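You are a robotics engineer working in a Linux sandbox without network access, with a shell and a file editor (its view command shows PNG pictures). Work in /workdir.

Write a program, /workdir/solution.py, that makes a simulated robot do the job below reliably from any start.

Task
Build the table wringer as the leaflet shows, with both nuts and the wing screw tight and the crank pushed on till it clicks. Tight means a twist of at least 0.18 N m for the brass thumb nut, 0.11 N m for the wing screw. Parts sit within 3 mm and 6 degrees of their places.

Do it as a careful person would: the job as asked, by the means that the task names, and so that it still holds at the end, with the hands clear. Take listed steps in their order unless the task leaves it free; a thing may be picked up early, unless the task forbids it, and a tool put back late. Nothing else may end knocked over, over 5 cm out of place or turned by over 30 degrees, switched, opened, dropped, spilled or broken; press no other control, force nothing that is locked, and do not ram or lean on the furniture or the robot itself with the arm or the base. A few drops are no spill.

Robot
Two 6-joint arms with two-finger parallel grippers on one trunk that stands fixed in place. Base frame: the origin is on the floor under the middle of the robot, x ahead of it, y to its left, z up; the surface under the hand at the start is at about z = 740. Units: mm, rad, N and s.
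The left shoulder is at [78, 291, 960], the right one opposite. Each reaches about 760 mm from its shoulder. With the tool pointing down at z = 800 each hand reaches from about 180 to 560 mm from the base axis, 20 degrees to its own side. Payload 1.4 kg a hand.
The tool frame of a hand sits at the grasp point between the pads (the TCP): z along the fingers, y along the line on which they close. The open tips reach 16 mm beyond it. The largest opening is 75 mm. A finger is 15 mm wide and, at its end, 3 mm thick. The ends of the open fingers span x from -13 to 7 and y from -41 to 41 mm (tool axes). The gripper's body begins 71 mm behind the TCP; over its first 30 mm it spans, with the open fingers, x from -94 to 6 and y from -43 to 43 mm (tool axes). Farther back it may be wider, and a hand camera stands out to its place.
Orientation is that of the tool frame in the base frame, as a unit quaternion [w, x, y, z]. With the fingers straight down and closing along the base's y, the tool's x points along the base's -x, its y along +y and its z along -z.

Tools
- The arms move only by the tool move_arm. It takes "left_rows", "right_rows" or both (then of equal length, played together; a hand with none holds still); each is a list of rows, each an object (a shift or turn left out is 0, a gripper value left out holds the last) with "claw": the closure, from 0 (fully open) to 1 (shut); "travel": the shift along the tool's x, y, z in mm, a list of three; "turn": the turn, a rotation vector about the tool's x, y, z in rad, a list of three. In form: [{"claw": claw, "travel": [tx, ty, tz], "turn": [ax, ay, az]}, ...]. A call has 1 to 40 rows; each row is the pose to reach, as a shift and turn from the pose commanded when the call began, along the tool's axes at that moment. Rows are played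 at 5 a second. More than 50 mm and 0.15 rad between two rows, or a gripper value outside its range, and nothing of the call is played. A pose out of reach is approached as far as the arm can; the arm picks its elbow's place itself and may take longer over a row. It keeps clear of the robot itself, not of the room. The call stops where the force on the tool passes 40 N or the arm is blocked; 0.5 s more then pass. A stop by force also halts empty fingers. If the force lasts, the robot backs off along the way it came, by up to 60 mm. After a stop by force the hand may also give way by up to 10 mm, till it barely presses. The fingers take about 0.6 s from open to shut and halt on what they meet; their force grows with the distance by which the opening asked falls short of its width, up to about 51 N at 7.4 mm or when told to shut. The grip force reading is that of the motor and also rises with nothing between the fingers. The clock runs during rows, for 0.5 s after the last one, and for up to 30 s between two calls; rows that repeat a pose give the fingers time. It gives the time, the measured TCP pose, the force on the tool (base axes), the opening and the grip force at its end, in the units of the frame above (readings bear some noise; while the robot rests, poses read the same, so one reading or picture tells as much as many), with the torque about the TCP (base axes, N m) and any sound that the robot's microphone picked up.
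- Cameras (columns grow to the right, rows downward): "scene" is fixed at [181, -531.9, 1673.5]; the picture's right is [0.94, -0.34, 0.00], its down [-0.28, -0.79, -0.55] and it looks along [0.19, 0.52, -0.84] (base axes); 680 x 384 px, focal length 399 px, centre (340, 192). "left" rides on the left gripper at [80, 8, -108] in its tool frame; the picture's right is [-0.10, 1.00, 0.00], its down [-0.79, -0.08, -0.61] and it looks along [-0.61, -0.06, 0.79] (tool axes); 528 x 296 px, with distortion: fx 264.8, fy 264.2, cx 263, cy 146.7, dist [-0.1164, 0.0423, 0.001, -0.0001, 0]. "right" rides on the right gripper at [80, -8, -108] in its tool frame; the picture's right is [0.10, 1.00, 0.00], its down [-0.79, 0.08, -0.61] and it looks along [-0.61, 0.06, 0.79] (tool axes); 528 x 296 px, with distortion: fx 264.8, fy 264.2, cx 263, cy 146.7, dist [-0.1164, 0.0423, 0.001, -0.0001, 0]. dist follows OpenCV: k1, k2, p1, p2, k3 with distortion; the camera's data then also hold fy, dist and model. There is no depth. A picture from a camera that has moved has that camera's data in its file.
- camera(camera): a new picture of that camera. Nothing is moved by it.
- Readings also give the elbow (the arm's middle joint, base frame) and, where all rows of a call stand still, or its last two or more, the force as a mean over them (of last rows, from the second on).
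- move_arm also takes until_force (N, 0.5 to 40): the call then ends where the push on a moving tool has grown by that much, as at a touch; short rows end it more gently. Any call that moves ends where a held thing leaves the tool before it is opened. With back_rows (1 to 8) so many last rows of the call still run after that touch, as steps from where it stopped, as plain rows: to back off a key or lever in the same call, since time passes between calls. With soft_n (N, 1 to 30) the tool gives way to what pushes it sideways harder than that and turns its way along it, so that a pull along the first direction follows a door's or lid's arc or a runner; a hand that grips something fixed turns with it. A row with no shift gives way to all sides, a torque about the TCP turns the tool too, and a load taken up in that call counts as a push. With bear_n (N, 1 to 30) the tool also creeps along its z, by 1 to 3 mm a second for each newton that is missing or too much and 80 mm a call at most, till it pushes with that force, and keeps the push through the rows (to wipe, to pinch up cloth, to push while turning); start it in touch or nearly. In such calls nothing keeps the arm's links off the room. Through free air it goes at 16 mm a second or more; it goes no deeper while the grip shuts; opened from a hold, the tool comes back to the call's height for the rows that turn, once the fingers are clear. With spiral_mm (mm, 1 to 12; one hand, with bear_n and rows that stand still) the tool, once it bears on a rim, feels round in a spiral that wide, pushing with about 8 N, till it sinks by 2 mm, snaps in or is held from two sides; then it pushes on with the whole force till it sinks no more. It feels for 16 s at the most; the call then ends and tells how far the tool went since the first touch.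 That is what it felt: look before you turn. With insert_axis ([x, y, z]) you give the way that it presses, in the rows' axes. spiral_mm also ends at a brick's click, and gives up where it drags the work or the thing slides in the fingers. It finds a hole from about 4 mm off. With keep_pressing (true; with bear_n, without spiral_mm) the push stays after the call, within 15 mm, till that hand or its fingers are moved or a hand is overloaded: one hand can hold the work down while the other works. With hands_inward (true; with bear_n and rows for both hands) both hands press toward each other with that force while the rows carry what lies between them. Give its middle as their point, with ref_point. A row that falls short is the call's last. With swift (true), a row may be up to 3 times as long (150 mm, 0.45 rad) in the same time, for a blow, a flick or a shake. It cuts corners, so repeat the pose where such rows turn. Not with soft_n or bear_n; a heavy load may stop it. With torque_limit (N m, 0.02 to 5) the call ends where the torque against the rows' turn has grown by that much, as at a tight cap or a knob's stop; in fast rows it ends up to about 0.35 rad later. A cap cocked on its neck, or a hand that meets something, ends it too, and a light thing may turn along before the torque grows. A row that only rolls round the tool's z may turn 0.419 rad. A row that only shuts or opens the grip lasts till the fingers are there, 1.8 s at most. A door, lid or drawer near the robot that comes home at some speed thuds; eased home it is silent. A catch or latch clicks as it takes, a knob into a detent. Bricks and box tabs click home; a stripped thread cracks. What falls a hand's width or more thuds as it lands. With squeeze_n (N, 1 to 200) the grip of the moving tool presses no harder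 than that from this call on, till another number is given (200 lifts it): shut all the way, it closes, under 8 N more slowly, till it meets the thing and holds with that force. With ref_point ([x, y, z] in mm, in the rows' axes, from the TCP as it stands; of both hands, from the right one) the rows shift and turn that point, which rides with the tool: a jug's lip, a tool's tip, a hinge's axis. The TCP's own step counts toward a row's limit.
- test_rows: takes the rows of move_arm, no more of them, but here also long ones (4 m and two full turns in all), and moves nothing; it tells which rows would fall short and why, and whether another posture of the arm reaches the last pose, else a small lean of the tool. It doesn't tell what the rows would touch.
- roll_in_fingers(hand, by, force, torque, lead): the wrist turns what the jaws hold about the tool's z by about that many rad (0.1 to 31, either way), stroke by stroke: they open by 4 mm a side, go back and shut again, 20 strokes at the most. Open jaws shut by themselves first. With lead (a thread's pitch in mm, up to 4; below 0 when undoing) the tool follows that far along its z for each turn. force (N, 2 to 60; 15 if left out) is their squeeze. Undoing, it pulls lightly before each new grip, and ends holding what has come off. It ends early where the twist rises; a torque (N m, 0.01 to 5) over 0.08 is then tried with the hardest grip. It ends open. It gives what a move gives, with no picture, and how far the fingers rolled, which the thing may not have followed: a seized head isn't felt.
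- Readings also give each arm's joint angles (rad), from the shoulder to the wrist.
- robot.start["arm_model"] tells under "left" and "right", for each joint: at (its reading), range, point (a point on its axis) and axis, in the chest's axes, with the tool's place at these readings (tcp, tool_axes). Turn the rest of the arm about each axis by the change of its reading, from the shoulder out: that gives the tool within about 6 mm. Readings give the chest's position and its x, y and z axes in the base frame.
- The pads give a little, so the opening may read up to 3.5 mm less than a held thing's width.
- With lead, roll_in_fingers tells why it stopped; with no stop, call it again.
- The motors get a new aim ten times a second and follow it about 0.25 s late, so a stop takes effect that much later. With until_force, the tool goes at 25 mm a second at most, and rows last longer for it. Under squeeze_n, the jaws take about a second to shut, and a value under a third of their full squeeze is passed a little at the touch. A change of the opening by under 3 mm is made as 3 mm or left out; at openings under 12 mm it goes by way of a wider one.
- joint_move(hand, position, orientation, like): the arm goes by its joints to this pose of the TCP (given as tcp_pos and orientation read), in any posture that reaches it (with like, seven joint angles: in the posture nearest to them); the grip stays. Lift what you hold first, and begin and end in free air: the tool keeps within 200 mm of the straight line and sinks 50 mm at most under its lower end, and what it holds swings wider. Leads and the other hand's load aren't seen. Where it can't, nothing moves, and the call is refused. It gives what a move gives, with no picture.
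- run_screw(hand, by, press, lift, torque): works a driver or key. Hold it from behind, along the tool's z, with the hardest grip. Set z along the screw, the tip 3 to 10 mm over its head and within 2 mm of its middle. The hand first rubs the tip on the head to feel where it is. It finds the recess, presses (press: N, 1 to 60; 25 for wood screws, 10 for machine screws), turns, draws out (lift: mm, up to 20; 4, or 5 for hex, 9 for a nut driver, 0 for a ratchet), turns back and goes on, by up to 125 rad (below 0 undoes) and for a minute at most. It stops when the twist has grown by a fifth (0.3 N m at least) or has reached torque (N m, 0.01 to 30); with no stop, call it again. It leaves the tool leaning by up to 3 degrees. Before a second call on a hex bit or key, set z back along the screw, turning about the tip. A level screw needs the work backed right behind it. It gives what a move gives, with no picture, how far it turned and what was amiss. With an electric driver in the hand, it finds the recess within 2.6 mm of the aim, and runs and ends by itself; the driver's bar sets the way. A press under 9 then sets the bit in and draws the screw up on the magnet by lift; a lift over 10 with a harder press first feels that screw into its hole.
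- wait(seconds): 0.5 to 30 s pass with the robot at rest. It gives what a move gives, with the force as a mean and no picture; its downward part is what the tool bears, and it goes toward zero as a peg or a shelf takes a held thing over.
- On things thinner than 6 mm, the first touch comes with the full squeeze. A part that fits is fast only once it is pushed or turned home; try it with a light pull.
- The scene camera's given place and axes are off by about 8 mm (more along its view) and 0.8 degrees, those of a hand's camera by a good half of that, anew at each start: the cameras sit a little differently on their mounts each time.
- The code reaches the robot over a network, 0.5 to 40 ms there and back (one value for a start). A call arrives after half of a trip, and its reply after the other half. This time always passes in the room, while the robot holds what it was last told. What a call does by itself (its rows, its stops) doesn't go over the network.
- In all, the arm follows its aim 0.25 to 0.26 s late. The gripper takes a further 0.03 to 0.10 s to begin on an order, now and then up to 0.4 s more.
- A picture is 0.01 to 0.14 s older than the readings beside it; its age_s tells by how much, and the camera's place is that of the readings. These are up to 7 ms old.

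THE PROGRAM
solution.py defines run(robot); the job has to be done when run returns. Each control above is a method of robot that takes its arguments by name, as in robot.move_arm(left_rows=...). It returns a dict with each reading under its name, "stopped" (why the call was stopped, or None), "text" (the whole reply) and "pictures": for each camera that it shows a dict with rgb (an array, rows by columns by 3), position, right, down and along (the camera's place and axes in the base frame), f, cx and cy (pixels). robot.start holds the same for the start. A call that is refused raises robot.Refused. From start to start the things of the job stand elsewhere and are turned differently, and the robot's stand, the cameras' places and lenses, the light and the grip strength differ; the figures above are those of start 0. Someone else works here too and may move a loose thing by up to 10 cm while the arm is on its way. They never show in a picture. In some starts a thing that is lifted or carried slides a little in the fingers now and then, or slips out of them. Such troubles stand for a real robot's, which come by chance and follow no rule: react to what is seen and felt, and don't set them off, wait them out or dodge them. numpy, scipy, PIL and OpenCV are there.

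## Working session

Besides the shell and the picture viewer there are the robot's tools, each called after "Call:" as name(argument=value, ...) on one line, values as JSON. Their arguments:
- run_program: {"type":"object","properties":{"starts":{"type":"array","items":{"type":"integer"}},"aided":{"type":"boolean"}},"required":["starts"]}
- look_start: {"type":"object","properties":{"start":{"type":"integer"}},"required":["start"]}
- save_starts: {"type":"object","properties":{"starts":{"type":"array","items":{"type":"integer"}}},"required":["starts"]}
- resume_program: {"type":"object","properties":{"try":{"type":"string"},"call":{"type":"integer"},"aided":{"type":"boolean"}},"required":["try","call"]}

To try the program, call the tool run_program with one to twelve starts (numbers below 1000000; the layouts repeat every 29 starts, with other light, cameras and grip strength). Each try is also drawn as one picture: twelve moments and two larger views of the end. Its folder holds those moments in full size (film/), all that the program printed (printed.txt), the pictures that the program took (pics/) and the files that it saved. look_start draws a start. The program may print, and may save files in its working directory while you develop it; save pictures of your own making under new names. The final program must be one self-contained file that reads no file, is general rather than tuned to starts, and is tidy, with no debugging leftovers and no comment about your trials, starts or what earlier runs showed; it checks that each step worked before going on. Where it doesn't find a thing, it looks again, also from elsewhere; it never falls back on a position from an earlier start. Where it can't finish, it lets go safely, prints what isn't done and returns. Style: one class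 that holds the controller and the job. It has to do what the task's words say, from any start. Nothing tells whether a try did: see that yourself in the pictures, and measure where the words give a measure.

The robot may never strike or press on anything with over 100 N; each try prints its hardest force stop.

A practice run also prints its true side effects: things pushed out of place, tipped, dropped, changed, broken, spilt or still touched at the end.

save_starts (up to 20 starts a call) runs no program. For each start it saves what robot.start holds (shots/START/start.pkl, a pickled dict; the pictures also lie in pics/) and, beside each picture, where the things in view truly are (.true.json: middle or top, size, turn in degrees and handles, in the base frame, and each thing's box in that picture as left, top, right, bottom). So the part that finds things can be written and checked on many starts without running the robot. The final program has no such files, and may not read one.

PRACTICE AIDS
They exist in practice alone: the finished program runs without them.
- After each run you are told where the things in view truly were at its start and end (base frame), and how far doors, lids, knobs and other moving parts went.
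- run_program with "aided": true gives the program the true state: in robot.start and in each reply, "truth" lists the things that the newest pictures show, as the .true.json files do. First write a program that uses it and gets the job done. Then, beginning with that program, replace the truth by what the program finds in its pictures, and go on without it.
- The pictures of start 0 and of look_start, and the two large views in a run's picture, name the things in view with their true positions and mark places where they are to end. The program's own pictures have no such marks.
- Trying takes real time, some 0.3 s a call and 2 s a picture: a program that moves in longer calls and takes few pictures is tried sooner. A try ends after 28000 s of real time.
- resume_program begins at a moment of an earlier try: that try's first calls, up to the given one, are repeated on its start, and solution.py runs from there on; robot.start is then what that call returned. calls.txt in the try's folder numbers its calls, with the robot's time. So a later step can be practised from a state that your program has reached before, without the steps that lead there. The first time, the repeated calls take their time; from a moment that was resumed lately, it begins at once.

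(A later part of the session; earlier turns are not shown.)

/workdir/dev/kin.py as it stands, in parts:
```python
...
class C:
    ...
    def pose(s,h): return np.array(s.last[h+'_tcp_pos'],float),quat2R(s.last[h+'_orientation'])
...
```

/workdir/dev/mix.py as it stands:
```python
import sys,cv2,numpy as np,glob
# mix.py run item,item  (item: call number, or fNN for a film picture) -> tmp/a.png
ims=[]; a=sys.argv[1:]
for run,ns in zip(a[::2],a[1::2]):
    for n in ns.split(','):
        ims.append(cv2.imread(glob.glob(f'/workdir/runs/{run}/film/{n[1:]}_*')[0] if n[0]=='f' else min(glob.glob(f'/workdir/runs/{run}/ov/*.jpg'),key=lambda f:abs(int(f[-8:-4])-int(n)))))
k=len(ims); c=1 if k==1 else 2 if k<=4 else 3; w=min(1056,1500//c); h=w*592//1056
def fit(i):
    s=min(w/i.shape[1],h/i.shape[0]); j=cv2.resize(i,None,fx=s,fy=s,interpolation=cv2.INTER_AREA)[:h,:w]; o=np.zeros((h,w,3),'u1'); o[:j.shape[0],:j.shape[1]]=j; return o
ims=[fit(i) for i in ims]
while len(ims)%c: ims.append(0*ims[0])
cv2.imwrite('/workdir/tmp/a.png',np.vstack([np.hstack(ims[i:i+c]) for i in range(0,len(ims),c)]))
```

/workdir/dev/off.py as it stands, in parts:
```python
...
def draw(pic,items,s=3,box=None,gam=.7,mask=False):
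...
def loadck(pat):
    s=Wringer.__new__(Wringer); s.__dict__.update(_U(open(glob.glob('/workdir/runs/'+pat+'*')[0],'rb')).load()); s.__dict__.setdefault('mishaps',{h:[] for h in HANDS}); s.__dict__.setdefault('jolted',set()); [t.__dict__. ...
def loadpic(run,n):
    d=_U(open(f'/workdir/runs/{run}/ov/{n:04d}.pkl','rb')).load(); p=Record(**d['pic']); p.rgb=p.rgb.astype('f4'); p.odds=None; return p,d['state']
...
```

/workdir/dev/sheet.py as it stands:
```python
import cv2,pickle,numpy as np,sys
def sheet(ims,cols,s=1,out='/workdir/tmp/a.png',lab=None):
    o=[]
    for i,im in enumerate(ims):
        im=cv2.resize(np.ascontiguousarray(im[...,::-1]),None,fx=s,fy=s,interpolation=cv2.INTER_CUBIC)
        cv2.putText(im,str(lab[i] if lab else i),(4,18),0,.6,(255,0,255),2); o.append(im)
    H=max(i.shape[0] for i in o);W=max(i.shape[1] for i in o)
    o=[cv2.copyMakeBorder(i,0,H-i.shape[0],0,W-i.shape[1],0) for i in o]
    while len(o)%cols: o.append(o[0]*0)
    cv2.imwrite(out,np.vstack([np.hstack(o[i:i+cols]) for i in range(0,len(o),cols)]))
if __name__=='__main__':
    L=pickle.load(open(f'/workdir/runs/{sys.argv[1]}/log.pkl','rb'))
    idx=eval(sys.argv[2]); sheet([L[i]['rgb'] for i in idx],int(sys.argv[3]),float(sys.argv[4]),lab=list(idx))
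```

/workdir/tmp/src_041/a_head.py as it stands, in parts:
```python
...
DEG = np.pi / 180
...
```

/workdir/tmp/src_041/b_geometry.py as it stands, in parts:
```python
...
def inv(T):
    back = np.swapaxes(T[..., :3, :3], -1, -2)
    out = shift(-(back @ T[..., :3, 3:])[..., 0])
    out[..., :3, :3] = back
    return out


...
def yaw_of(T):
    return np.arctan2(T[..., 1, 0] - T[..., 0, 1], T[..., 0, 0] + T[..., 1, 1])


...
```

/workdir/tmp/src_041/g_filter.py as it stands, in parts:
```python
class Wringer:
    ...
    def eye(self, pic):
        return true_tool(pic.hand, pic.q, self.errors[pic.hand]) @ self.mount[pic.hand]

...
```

View /workdir/tmp/a.png

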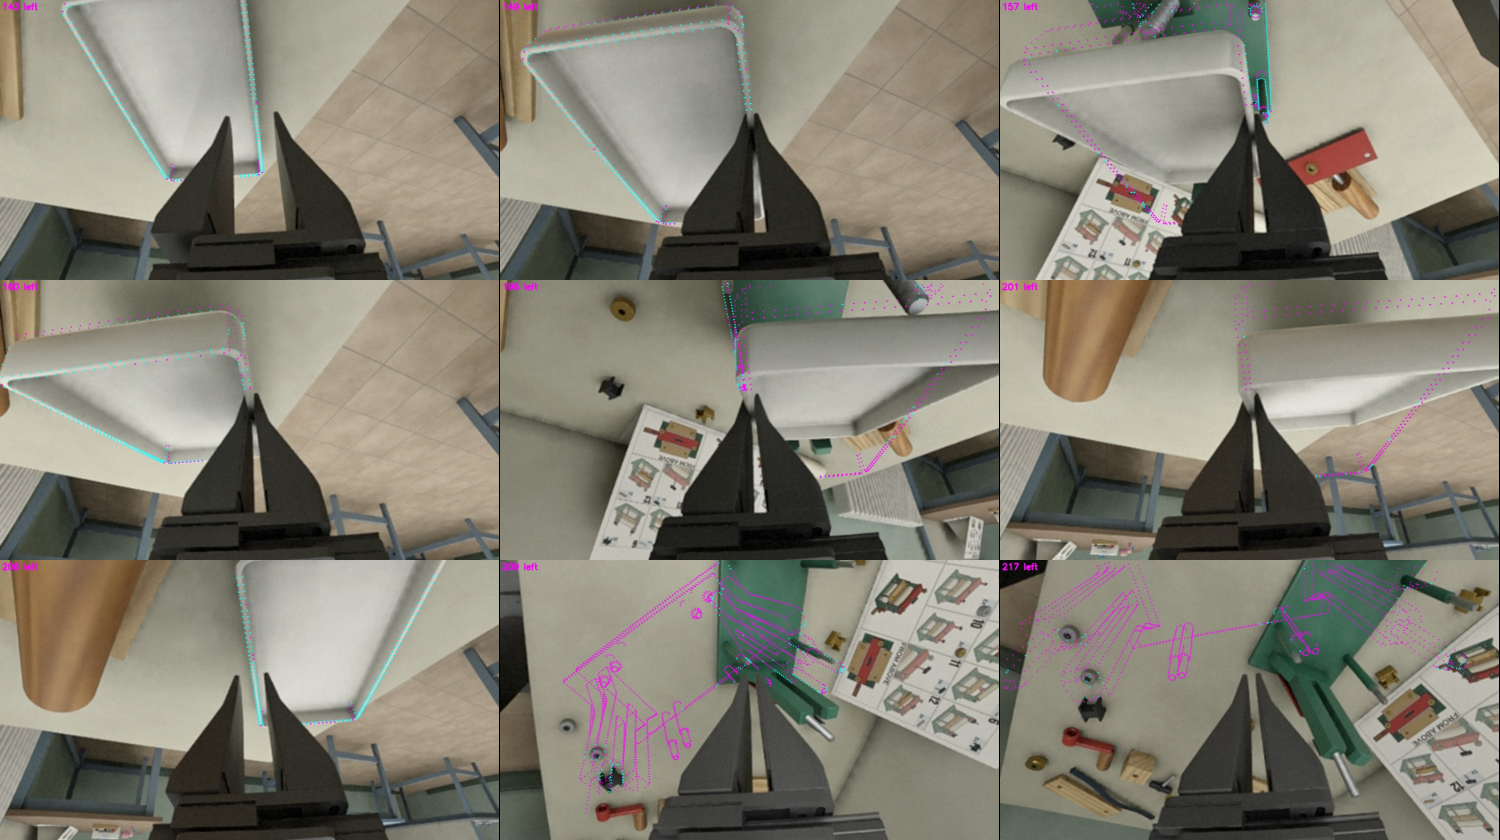

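```bash
cd /workdir; awk '($1>=120 && $1<=160)||($1>=188 && $1<=217)' runs/043_start226/log.txt | cut -c1-150 | grep -v -E "appr|PLAN" ;  python3 dev/mix.py 043_start226 151,157,190,196
```

```text
120 284s   shut 54.0 [1.1, 0.0, 4.3]
128 296s   meas 128 frame share 0.88 n 142 sur 0  [2.9 0.7 0.5] [ 0.  -0.1 -0.2]
128 296s   frame [403.9 296. ] -7 miss [-0.1 -1.   0. ] [ 0.   0.  -0.4]
128 296s CK swing cpu 196 rss 408
128 296s walks 2 (2.9, [(-1, 50)], [], array([391., 189.]), 43)
128 296s next_walk cpu 10
128 296s SWING -1 50 left 53.2 [-103.1    0.   168.5] [  0. 160.  -0.]
130 309s   meas 130 frame share 0.89 n 684 sur 1  [-0.6  0.1 -0.1] [-0.   0.   0.5]
133 314s   shut 54.0 [3.2, 4.9, 3.7]
141 332s   meas 141 frame share 0.59 n 662 sur 13 BAD [23.6 -6.7  0.7] [-0.1 -0.2 -1.3]
141 332s   meas 141 frame share 0.69 n 646 sur 10  [25.6 -6.7  1.8] [-0.2 -1.4 -1.4]
141 332s   frame [357.5 181.3] 44 miss [-29.3  17.1   0. ] [0.  0.  0.9]
141 332s CK swing cpu 207 rss 408
141 332s next_walk cpu 8
141 332s CK placed cpu 215 rss 408
141 332s INSTALL pan [ 0.  0. 14.]
143 347s   meas 143 pan share 0.95 n 582 sur 1  [-0.7 -0.1 -0.5] [ 0.   0.2 -0.2]
147 352s   shut 2.6 [0.4, -0.5, 2.5]
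149 354s   load 149 pan share 0.83 n 596 w 2.2 [-0.7 -0.1  0.5] [-0.1 -0.1  0.1]
151 359s   meas 151 frame share 0.61 n 119 sur 2  [ 2.3 -1.4  0.4] [-0.1 -0.1  0.1]
151 359s   load 151 pan share 0.73 n 595 w 2.2 [-0.5  0.2  0.6] [-0.1 -0.1 -0. ]
157 366s   meas 157 frame share 0.55 n 131 sur 0 BAD [-0.2 -0.3  0. ] [-0.1 -0.   0.1]
157 366s   meas 157 frame share 0.66 n 170 sur 7  [10.  -0.6  0.8] [ 0.  -0.9  0.2]
157 366s   load 157 pan share 0.13 n 572 w 2.6 [-0.5  0.2  0.6] [-0.1 -0.1 -0. ]
158 370s SETBACK the pan can't be made out in the fingers
158 370s RECOVER
160 375s   load 160 pan share 0.77 n 590 w 2.6 [-3.6 -0.1  3.2] [ 0.8 21.9  0.1]
188 420s   load 188 pan share 0.81 n 541 w 2.2 [ 0.5  0.2 -0.3] [ 0.3 -0.1 -0.1]
190 426s   meas 190 frame share 0.00 n 0 sur 0 BAD [0. 0. 0.] [0. 0. 0.]
190 426s   meas 190 frame share 0.00 n 0 sur 0 BAD [0. 0. 0.] [0. 0. 0.]
190 426s   load 190 pan share 0.84 n 540 w 2.2 [ 0.7  0.4 -0.5] [ 0.4 -0.   0. ]
196 433s   meas 196 frame share 0.39 n 60 sur 1 BAD [ 0.8 -0.3  0.1] [-0.   0.   0.1]
196 433s   meas 196 frame share 0.35 n 65 sur 1 BAD [ 4.4 -0.4  0.4] [-0.1 -0.5  0.2]
196 433s   meas 196 frame share 0.56 n 80 sur 2  [-0.3 -7.   0.6] [-0.8 -0.1 -0.2]
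196 433s   load 196 pan share 0.09 n 543 w 2.6 [ 0.7  0.4 -0.5] [ 0.4 -0.   0. ]
197 436s SETBACK the pan can't be made out in the fingers
197 436s RECOVER
198 440s   > move_arm | stops so far: 1, the hardest at 40 N stopped in row 19 (left hand): the force on the tool passed its limit at 40 N (the readin
198 440s RECOVER
201 446s   load 201 pan share 0.06 n 544 w 2.2 [ 0.7  0.4 -0.5] [ 0.4 -0.   0. ]
206 453s   meas 206 pan share 0.92 n 549 sur 6  [ 7.4 -1.3  0.9] [-0.1 -0.1  0.8]
209 461s   meas 209 frame share 0.10 n 811 sur 23 BAD [  0.7 -15.8   1.2] [-0.2 -0.1 -0.5]
209 461s   meas 209 frame share 0.11 n 849 sur 23 BAD [ 24.3 -10.9   4.1] [-1.3 -1.7  1.1]
211 464s   meas 211 frame share 0.13 n 716 sur 9 BAD [19.8 17.2 -0.5] [ 0.2 -0.   0.5]
211 464s   meas 211 frame share 0.12 n 699 sur 14 BAD [21.5 19.9 -3.2] [ 0.  -0.1 -1. ]
213 467s   meas 213 frame share 0.09 n 711 sur 26 BAD [ 42.6 -72.2   0.6] [-0.2 -0.1 -2. ]
213 467s   meas 213 frame share 0.09 n 686 sur 27 BAD [ 43.7 -78.2   1.2] [-1.2 -0.4 -0.2]
215 469s   meas 215 frame share 0.13 n 567 sur 10 BAD [ 31.  -75.3   0.6] [-0.1 -0.1  2.7]
215 469s   meas 215 frame share 0.13 n 562 sur 10 BAD [ 31.4 -77.2   0.7] [-0.2 -0.2  3.2]
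217 472s   meas 217 frame share 0.05 n 684 sur 2 BAD [32.1 38.7  0.4] [-0.  -0.  -0.6]
217 472s   meas 217 frame share 0.05 n 668 sur 2 BAD [22.8 38.1 -0. ] [-0.3  0.2 -0.4]
217 472s INSTALL pan [ 0.  0. 14.]
```

View /workdir/tmp/a.png

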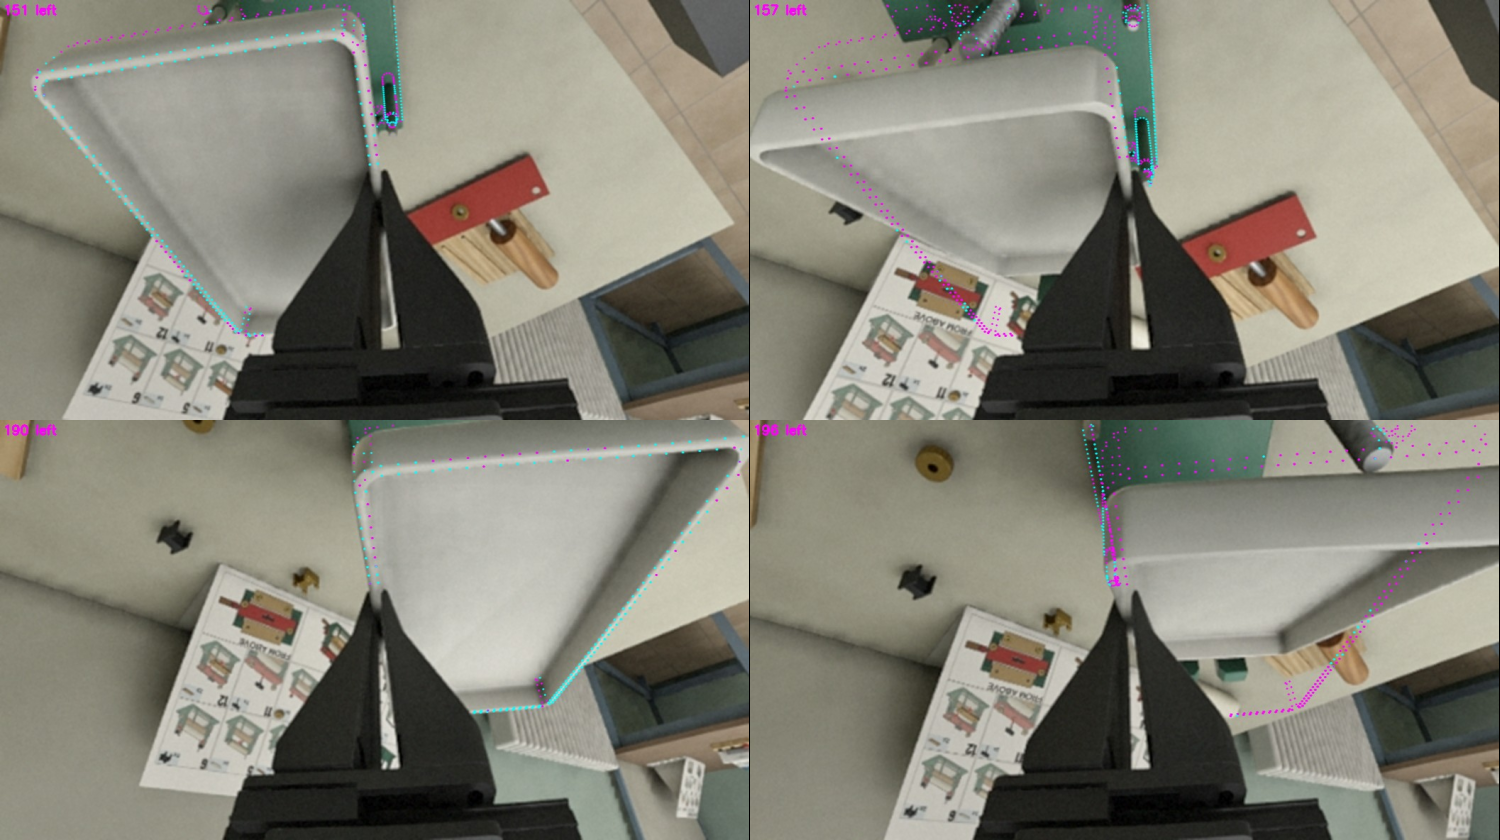

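```bash
cd /workdir; cat src/g_filter.py;  python3 dev/mix.py 043_start226 141
```

```text
class Wringer:
    """The controller of both arms, and the job."""

    def __init__(self, robot):
        self.robot, self.reply = robot, robot.start
        count = len(ARM_SPREAD)
        self.cov = np.diag(np.tile(ARM_SPREAD ** 2, 2))
        self.arm_slot = {"left": slice(0, count), "right": slice(count, 2 * count)}
        self.errors = {hand: ARM_USUAL.copy() for hand in HANDS}
        self.seen_at = {hand: np.zeros(6) for hand in HANDS}
        self.order = {hand: self.reading(hand) for hand in HANDS}
        self.opening = dict.fromkeys(HANDS, OPEN)
        self.load, self.mishaps = dict.fromkeys(HANDS), {hand: [] for hand in HANDS}
        self.mount, self.given, self.lens = {}, {}, {}
        self.things, self.frame, self.table, self.clicked = [], None, None, False
        self.bearable, self.jolted = POOR, set()
        self.random = np.random.default_rng(0)

    # -- what is known: the errors of the arms and the places of the things --------------------

    def add_thing(self, kind, pose, spread=(8.0, 0.1)):
        thing = thing_at(kind, pose)
        thing.slot = len(self.cov)
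        self.cov = np.pad(self.cov, (0, 3))
        self.things.append(thing)
        self.doubt(thing, *spread)
        return thing

    def doubt(self, thing, mm, rad):
        """Keeps the thing's pose as a guess that is only this good."""
        slot = slice(thing.slot, thing.slot + 3)
        self.cov[slot] = self.cov[:, slot] = 0
        self.cov[slot, slot] = np.diag([mm ** 2, mm ** 2, rad ** 2])

    def follows(self, things):
        """How the filter's state changes when these things shift and turn with the frame."""
        G = np.zeros((len(self.cov), 3))
        for thing in things:
            x, y = (thing.pose - self.frame.pose)[:2, 3]
            G[thing.slot:thing.slot + 3] = (1, 0, -y), (0, 1, x), (0, 0, 1)
        return G

    def loosen(self, thing, mm, rad):
        """Allows for a thing having moved a little; the frame takes its parts along."""
        if thing is self.frame:
            G = self.follows([t for t in self.things if t.seat or t is thing])
        else:
            G = np.eye(len(self.cov))[:, thing.slot:thing.slot + 3]
        self.cov += G * np.square((mm, mm, rad)) @ G.T

    def attach(self, thing, spot, pose):
        """From now on a part's place is known as well as the frame's, but for its play."""
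        thing.seat, thing.pose = spot, pose
        self.doubt(thing, 0, 0)
        A = np.eye(len(self.cov))
        A[:, self.frame.slot:self.frame.slot + 3] += self.follows([thing])
        self.cov = A @ self.cov @ A.T
        self.loosen(thing, 0.8, 0.8 / thing.model.radius)

    def forget_local(self, hand, q):
        """The local part of an arm's error holds only near the posture where it was seen."""
        keep = np.exp(-norm(q - self.seen_at[hand]) / 0.5)
        self.seen_at[hand] = q
        rows = np.arange(len(self.cov))[self.arm_slot[hand]][LOCAL]
        self.errors[hand][LOCAL] *= keep
        self.cov[rows] *= keep
        self.cov[:, rows] *= keep
        self.cov[rows, rows] += (1 - keep ** 2) * ARM_SPREAD[LOCAL] ** 2

    def shake(self, hand, rad):
        """Allows for the play in an arm's joints having shifted."""
        rows = np.arange(len(self.cov))[self.arm_slot[hand]][LOCAL]
        self.cov[rows, rows] += (rad * np.array([0.4, 0.4, 0.4, 1, 1, 1])) ** 2

    def eye(self, pic):
        return true_tool(pic.hand, pic.q, self.errors[pic.hand]) @ self.mount[pic.hand]

    def expect(self, pic, thing):
        """The thing's pose in the camera's axes, and its derivative by the filter's state."""
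        self.forget_local(pic.hand, pic.q)
        nudges = 1e-3 * ARM_SPREAD
        errors = self.errors[pic.hand] + np.r_[[0 * nudges], np.diag(nudges)]
        T = inv(true_tool(pic.hand, pic.q, errors) @ self.mount[pic.hand]) @ thing.pose
        H = np.zeros((6, len(self.cov)))
        H[:, self.arm_slot[pic.hand]] = untwist(inv(T[0]) @ T[1:]).T / nudges
        H[:3, thing.slot:thing.slot + 2] = thing.pose[:2, :3].T
        H[3:, thing.slot + 2] = thing.pose[2, :3]
        return T[0], H

    def occluders(self, pic, thing):
        back = inv(self.eye(pic))
        others = [(o.model, back @ o.pose) for o in self.things
                  if o is not thing and not o.hand and not o.lost]
        load = self.load[pic.hand]
        if inv(back)[0, 3] < SHELF.high[0]:
            others.append((SHELF, back))
        if load and load is not thing:
            others.append((load.model, inv(self.mount[pic.hand]) @ load.held))
        return others

    def measure(self, pic, thing, start=None, least=0.55):
        """Fits a resting thing in a picture; a good fit goes into the filter."""
        expected, H = self.expect(pic, thing)
        sight = inv(expected)[:3, 3] - thing.model.middle
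        floor = np.diag([0.12 ** 2] * 3 + [(0.08 * DEG) ** 2] * 3) + thing.model.slack
        floor[:3, :3] += np.outer(sight, sight) * 0.003 ** 2
        spread = H @ self.cov @ H.T + floor
        blur = np.sqrt(np.trace(spread[:3, :3]) + np.trace(spread[3:, 3:]) * thing.model.radius ** 2 / 3)
        reach = np.clip(1.5 * blur * pic.focal[0] / norm(sight), 3, 10 if start is None else 6)
        reaches = [r for r in (reach, 0.55 * reach) if r > 2.5] + [2.5]
        fit = fit_edges(pic, thing.model, expected, spread, self.occluders(pic, thing), start, reaches)
        miss = untwist(inv(expected) @ fit.T)
        fit.surprise = miss @ np.linalg.solve(spread, miss)
        fit.good = fit.share >= least and fit.count >= 12 and fit.surprise < 60
        if fit.good:
            damp = np.linalg.inv(2 * np.eye(6) + fit.info @ floor)
            info, pull = damp @ fit.info, damp @ (fit.info + np.linalg.inv(spread)) @ miss
            gain = self.cov @ H.T @ np.linalg.inv(np.eye(6) + info @ (spread - floor))
            self.cov -= gain @ info @ H @ self.cov
            self.cov = (self.cov + self.cov.T) / 2
            self.correct(gain @ pull)
        return fit

    def correct(self, change):
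        for hand in HANDS:
            self.errors[hand] += change[self.arm_slot[hand]]
        for thing in self.things:
            dx, dy, turn = change[thing.slot:thing.slot + 3]
            thing.pose = shift(dx, dy, 0) @ about(thing.pose[:3, 3], spin("z", turn)) @ thing.pose
```

View /workdir/tmp/a.png

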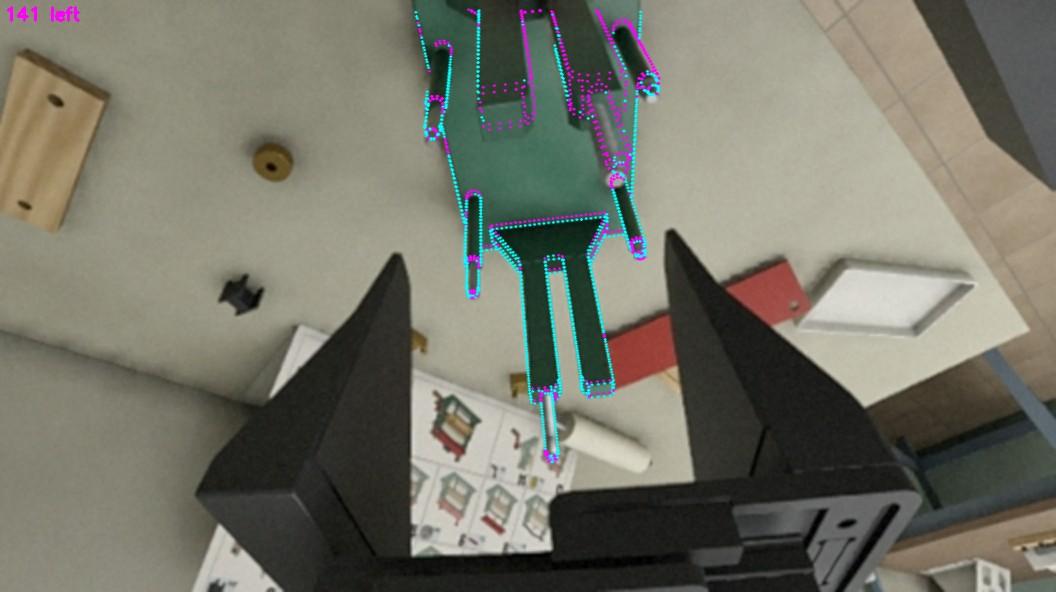

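```bash
cd /workdir; awk '($1<=120)' runs/043_start226/log.txt | cut -c1-170 | grep -v -E "appr|PLAN (pan|wooden|top)|next_walk" ; ls runs/043_start226/film;  python3 dev/mix.py 043_start226 f00,f02,f03,f04,f05,f06
```

```text
44 55s CK survey cpu 52 rss 346
46 90s   meas 46 wooden roller share 0.98 n 85 sur 2  [-1.6 -1.4 -2.2] [-0.  -0.2  0.1]
48 92s   meas 48 wooden roller share 0.97 n 35 sur 4  [ 1.1  1.9 -1.1] [-0.  -0.2 -0.4]
48 92s walks 133 (5.6, [(1, -45), (-1, -25)], ['beam', 'spring', 'board'], array([436., 231.]), -148)
48 92s walks 253 (6.4, [(-1, 45), (1, 10), (-1, 40), (1, 10)], ['beam', 'spring'], array([367., 220.]), 27)
48 92s PLAN spring right cost 3.1 tilt 45 lean 0 at [ 2.1  0.  16.9] [322.8 286.8 740. ] -> [ 400. -270.  740.] cpu 0.1
53 136s   meas 53 spring share 0.94 n 70 sur 0  [ 0.4  0.8 -0.9] [ 0.1  0.  -0.4]
56 140s   shut 11.5 [-0.2, -3.5, 3.1]
58 142s   load 58 spring share 0.97 n 70 w 11.5 [-0.1  0.1 -0.4] [-0.3  1.2  0.2]
60 149s   load 60 spring share 0.95 n 70 w 11.5 [-0.8  0.  -0.5] [-0.3  0.7  0.1]
65 156s   meas 65 spring share 1.00 n 75 sur 1  [-2.2  0.6 -0.8] [0. 0. 0.]
65 156s PLAN beam left cost 2.8 tilt 20 lean 0 at [20.7  0.  10.1] [257.6 269.7 740. ] -> [445. 480. 740.] cpu 0.1
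69 166s   meas 69 beam share 1.00 n 183 sur 1  [-0.7  1.1  0.1] [ 0.   0.1 -0. ]
72 171s   shut 53.6 [-1.7, 3.9, 2.8]
74 173s   load 74 beam share 0.98 n 158 w 53.6 [ 0.7  0.  -0.5] [ 0.1  0.1 -0.2]
76 179s   load 76 beam share 0.99 n 158 w 53.6 [ 0.8  0.  -0.7] [-0.   0.2 -0.2]
81 184s   meas 81 beam share 0.09 n 148 sur 0 BAD [-1.3  0.3  0.3] [-0.   0.  -0.9]
81 184s SWING -1 50 left 15 [-100.    13.9  168.5] [-116.4  116.4   20.5]
83 188s   meas 83 frame share 0.92 n 374 sur 3  [-1.1 -0.7 -0.3] [-0.2  0.   0.2]
86 193s   shut 15.9 [4.3, 0.7, 5.7]
94 210s   meas 94 frame share 0.92 n 417 sur 6  [14.2  0.3 -0.4] [-0.2  0.  -0.6]
94 210s   frame [373.7 260.8] -26 miss [-8.9  4.8  0. ] [0.  0.  1.5]
94 210s CK swing cpu 121 rss 408
94 210s walks 19 (3.2, [(1, 10), (-1, 40)], [], array([358., 197.]), 24)
94 210s walks 9 (4.8, [(1, 15), (-1, 50)], ['board'], array([376., 182.]), 39)
94 210s PLAN board right cost 2.0 tilt 10 lean 0 at [-0.1  0.  11. ] [427.5  29.  740. ] -> [ 340. -300.  740.] cpu 0.2
98 249s   meas 98 board share 0.99 n 138 sur 1  [ 0.5 -1.   1.6] [-0.1 -0.2 -0. ]
103 256s   shut 49.2 [7.8, 5.9, 4.1]
105 258s   load 105 board share 0.91 n 122 w 49.2 [-1.   0.   0.2] [ 0.1 -0.3  0. ]
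107 263s   load 107 board share 0.97 n 122 w 49.2 [-0.9  0.   0.2] [-0.  -0.1  0.1]
112 270s   meas 112 board share 0.98 n 136 sur 1  [-0.7 -1.6  0.2] [-0.   0.2  0.5]
112 270s SWING 1 20 left 53.2 [ 96.9   0.  168.5] [  0. 160.  -0.]
117 279s   meas 117 frame share 0.82 n 188 sur 0  [ 0.4 -0.   0.6] [ 0.  -0.1  0. ]
120 284s   shut 54.0 [1.1, 0.0, 4.3]

00_0s.png
01_19s.png
02_37s.png
03_90s.png
04_140s.png
05_171s.png
06_242s.png
07_285s.png
08_347s.png
09_411s.png
10_483s.png
11_563s.png
```

View /workdir/tmp/a.png

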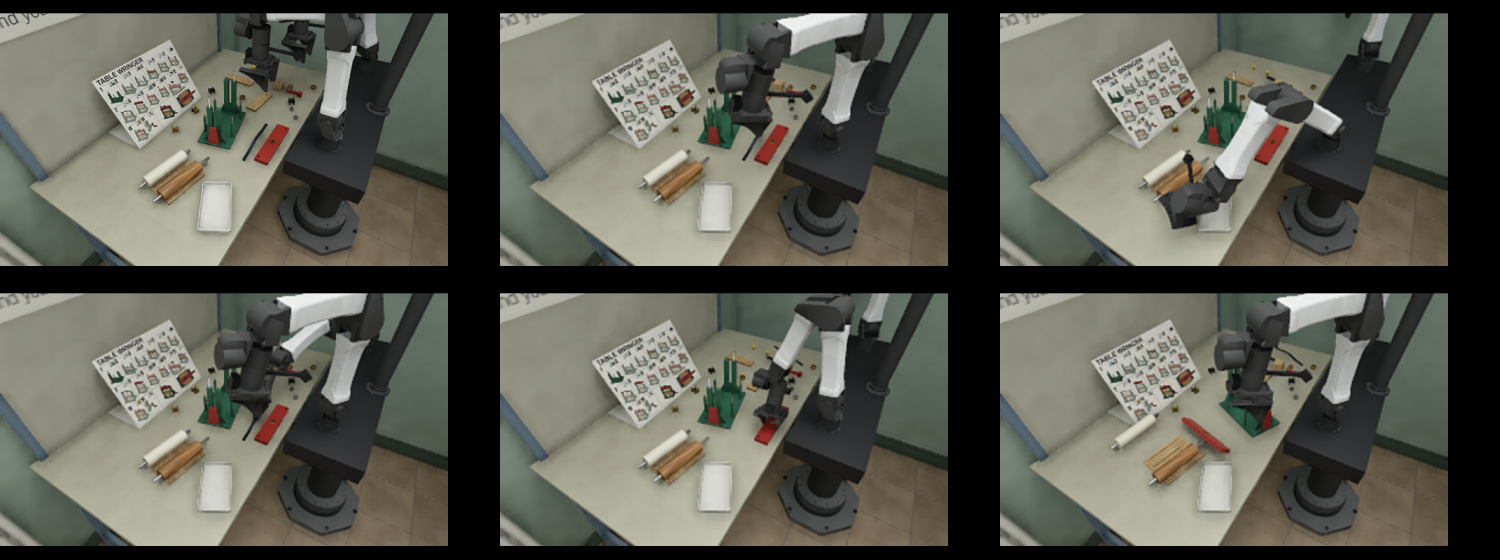

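```bash
cd /workdir; cat > tmp/c226.py <<'E'
exec(open('/workdir/dev/off.py').read())
run='043_start226'
ims=[]
for n in (46,48,76,81):
    pic,st=loadpic(run,n); s=loadck(run+'/ck0044'); s.things=st['things']; s.errors=st['errors']
    if n==76:
        for t in s.things: print(t.kind,t.pose[:3,3],round(yaw_of(t.pose)/DEG))
    ims.append(cv2.resize(draw(pic,[(t.model,inv(s.eye(pic))@t.pose) for t in s.things if not t.hand],3),(750,420),interpolation=cv2.INTER_AREA))
cv2.imwrite('tmp/a.png',np.vstack([np.hstack(ims[:2]),np.hstack(ims[2:])])[...,::-1])
E
python3 tmp/c226.py
```

```text
frame [484.9  274.56 740.  ] -78
leaflet [702.45 347.51 740.  ] -1
beam [257.1  269.17 740.  ] 90
spring [ 400.29 -271.25  740.  ] 150
wooden roller [451.24 612.92 770.  ] -101
pan [301.   628.44 740.  ] 119
top roller [531.5  595.02 770.  ] 79
board [427.81  28.9  740.  ] 83
board [ 608.54 -101.72  740.  ] 174
crank [ 276.42 -101.15  751.9 ] -85
holder [ 395.47 -129.49  740.  ] -1
guide [ 500.4  -228.53  740.  ] 0
collar [233.87  63.95 740.  ] 0
nut [ 240.29 -212.47  740.  ] 0
guide [ 598.01 -247.66  740.  ] 0
nut [512.48  47.53 740.  ] 0
screw [ 471.14 -138.61  747.8 ] -8
block [291.53 -35.6  740.  ] 33
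collar [271.15  13.28 740.  ] 0
bearing [652.23 397.37 740.  ] 42
block [675.03  73.61 740.  ] 62
bearing [655.63 245.56 740.  ] 160
cradle [491.47 603.29 740.  ] -101
```

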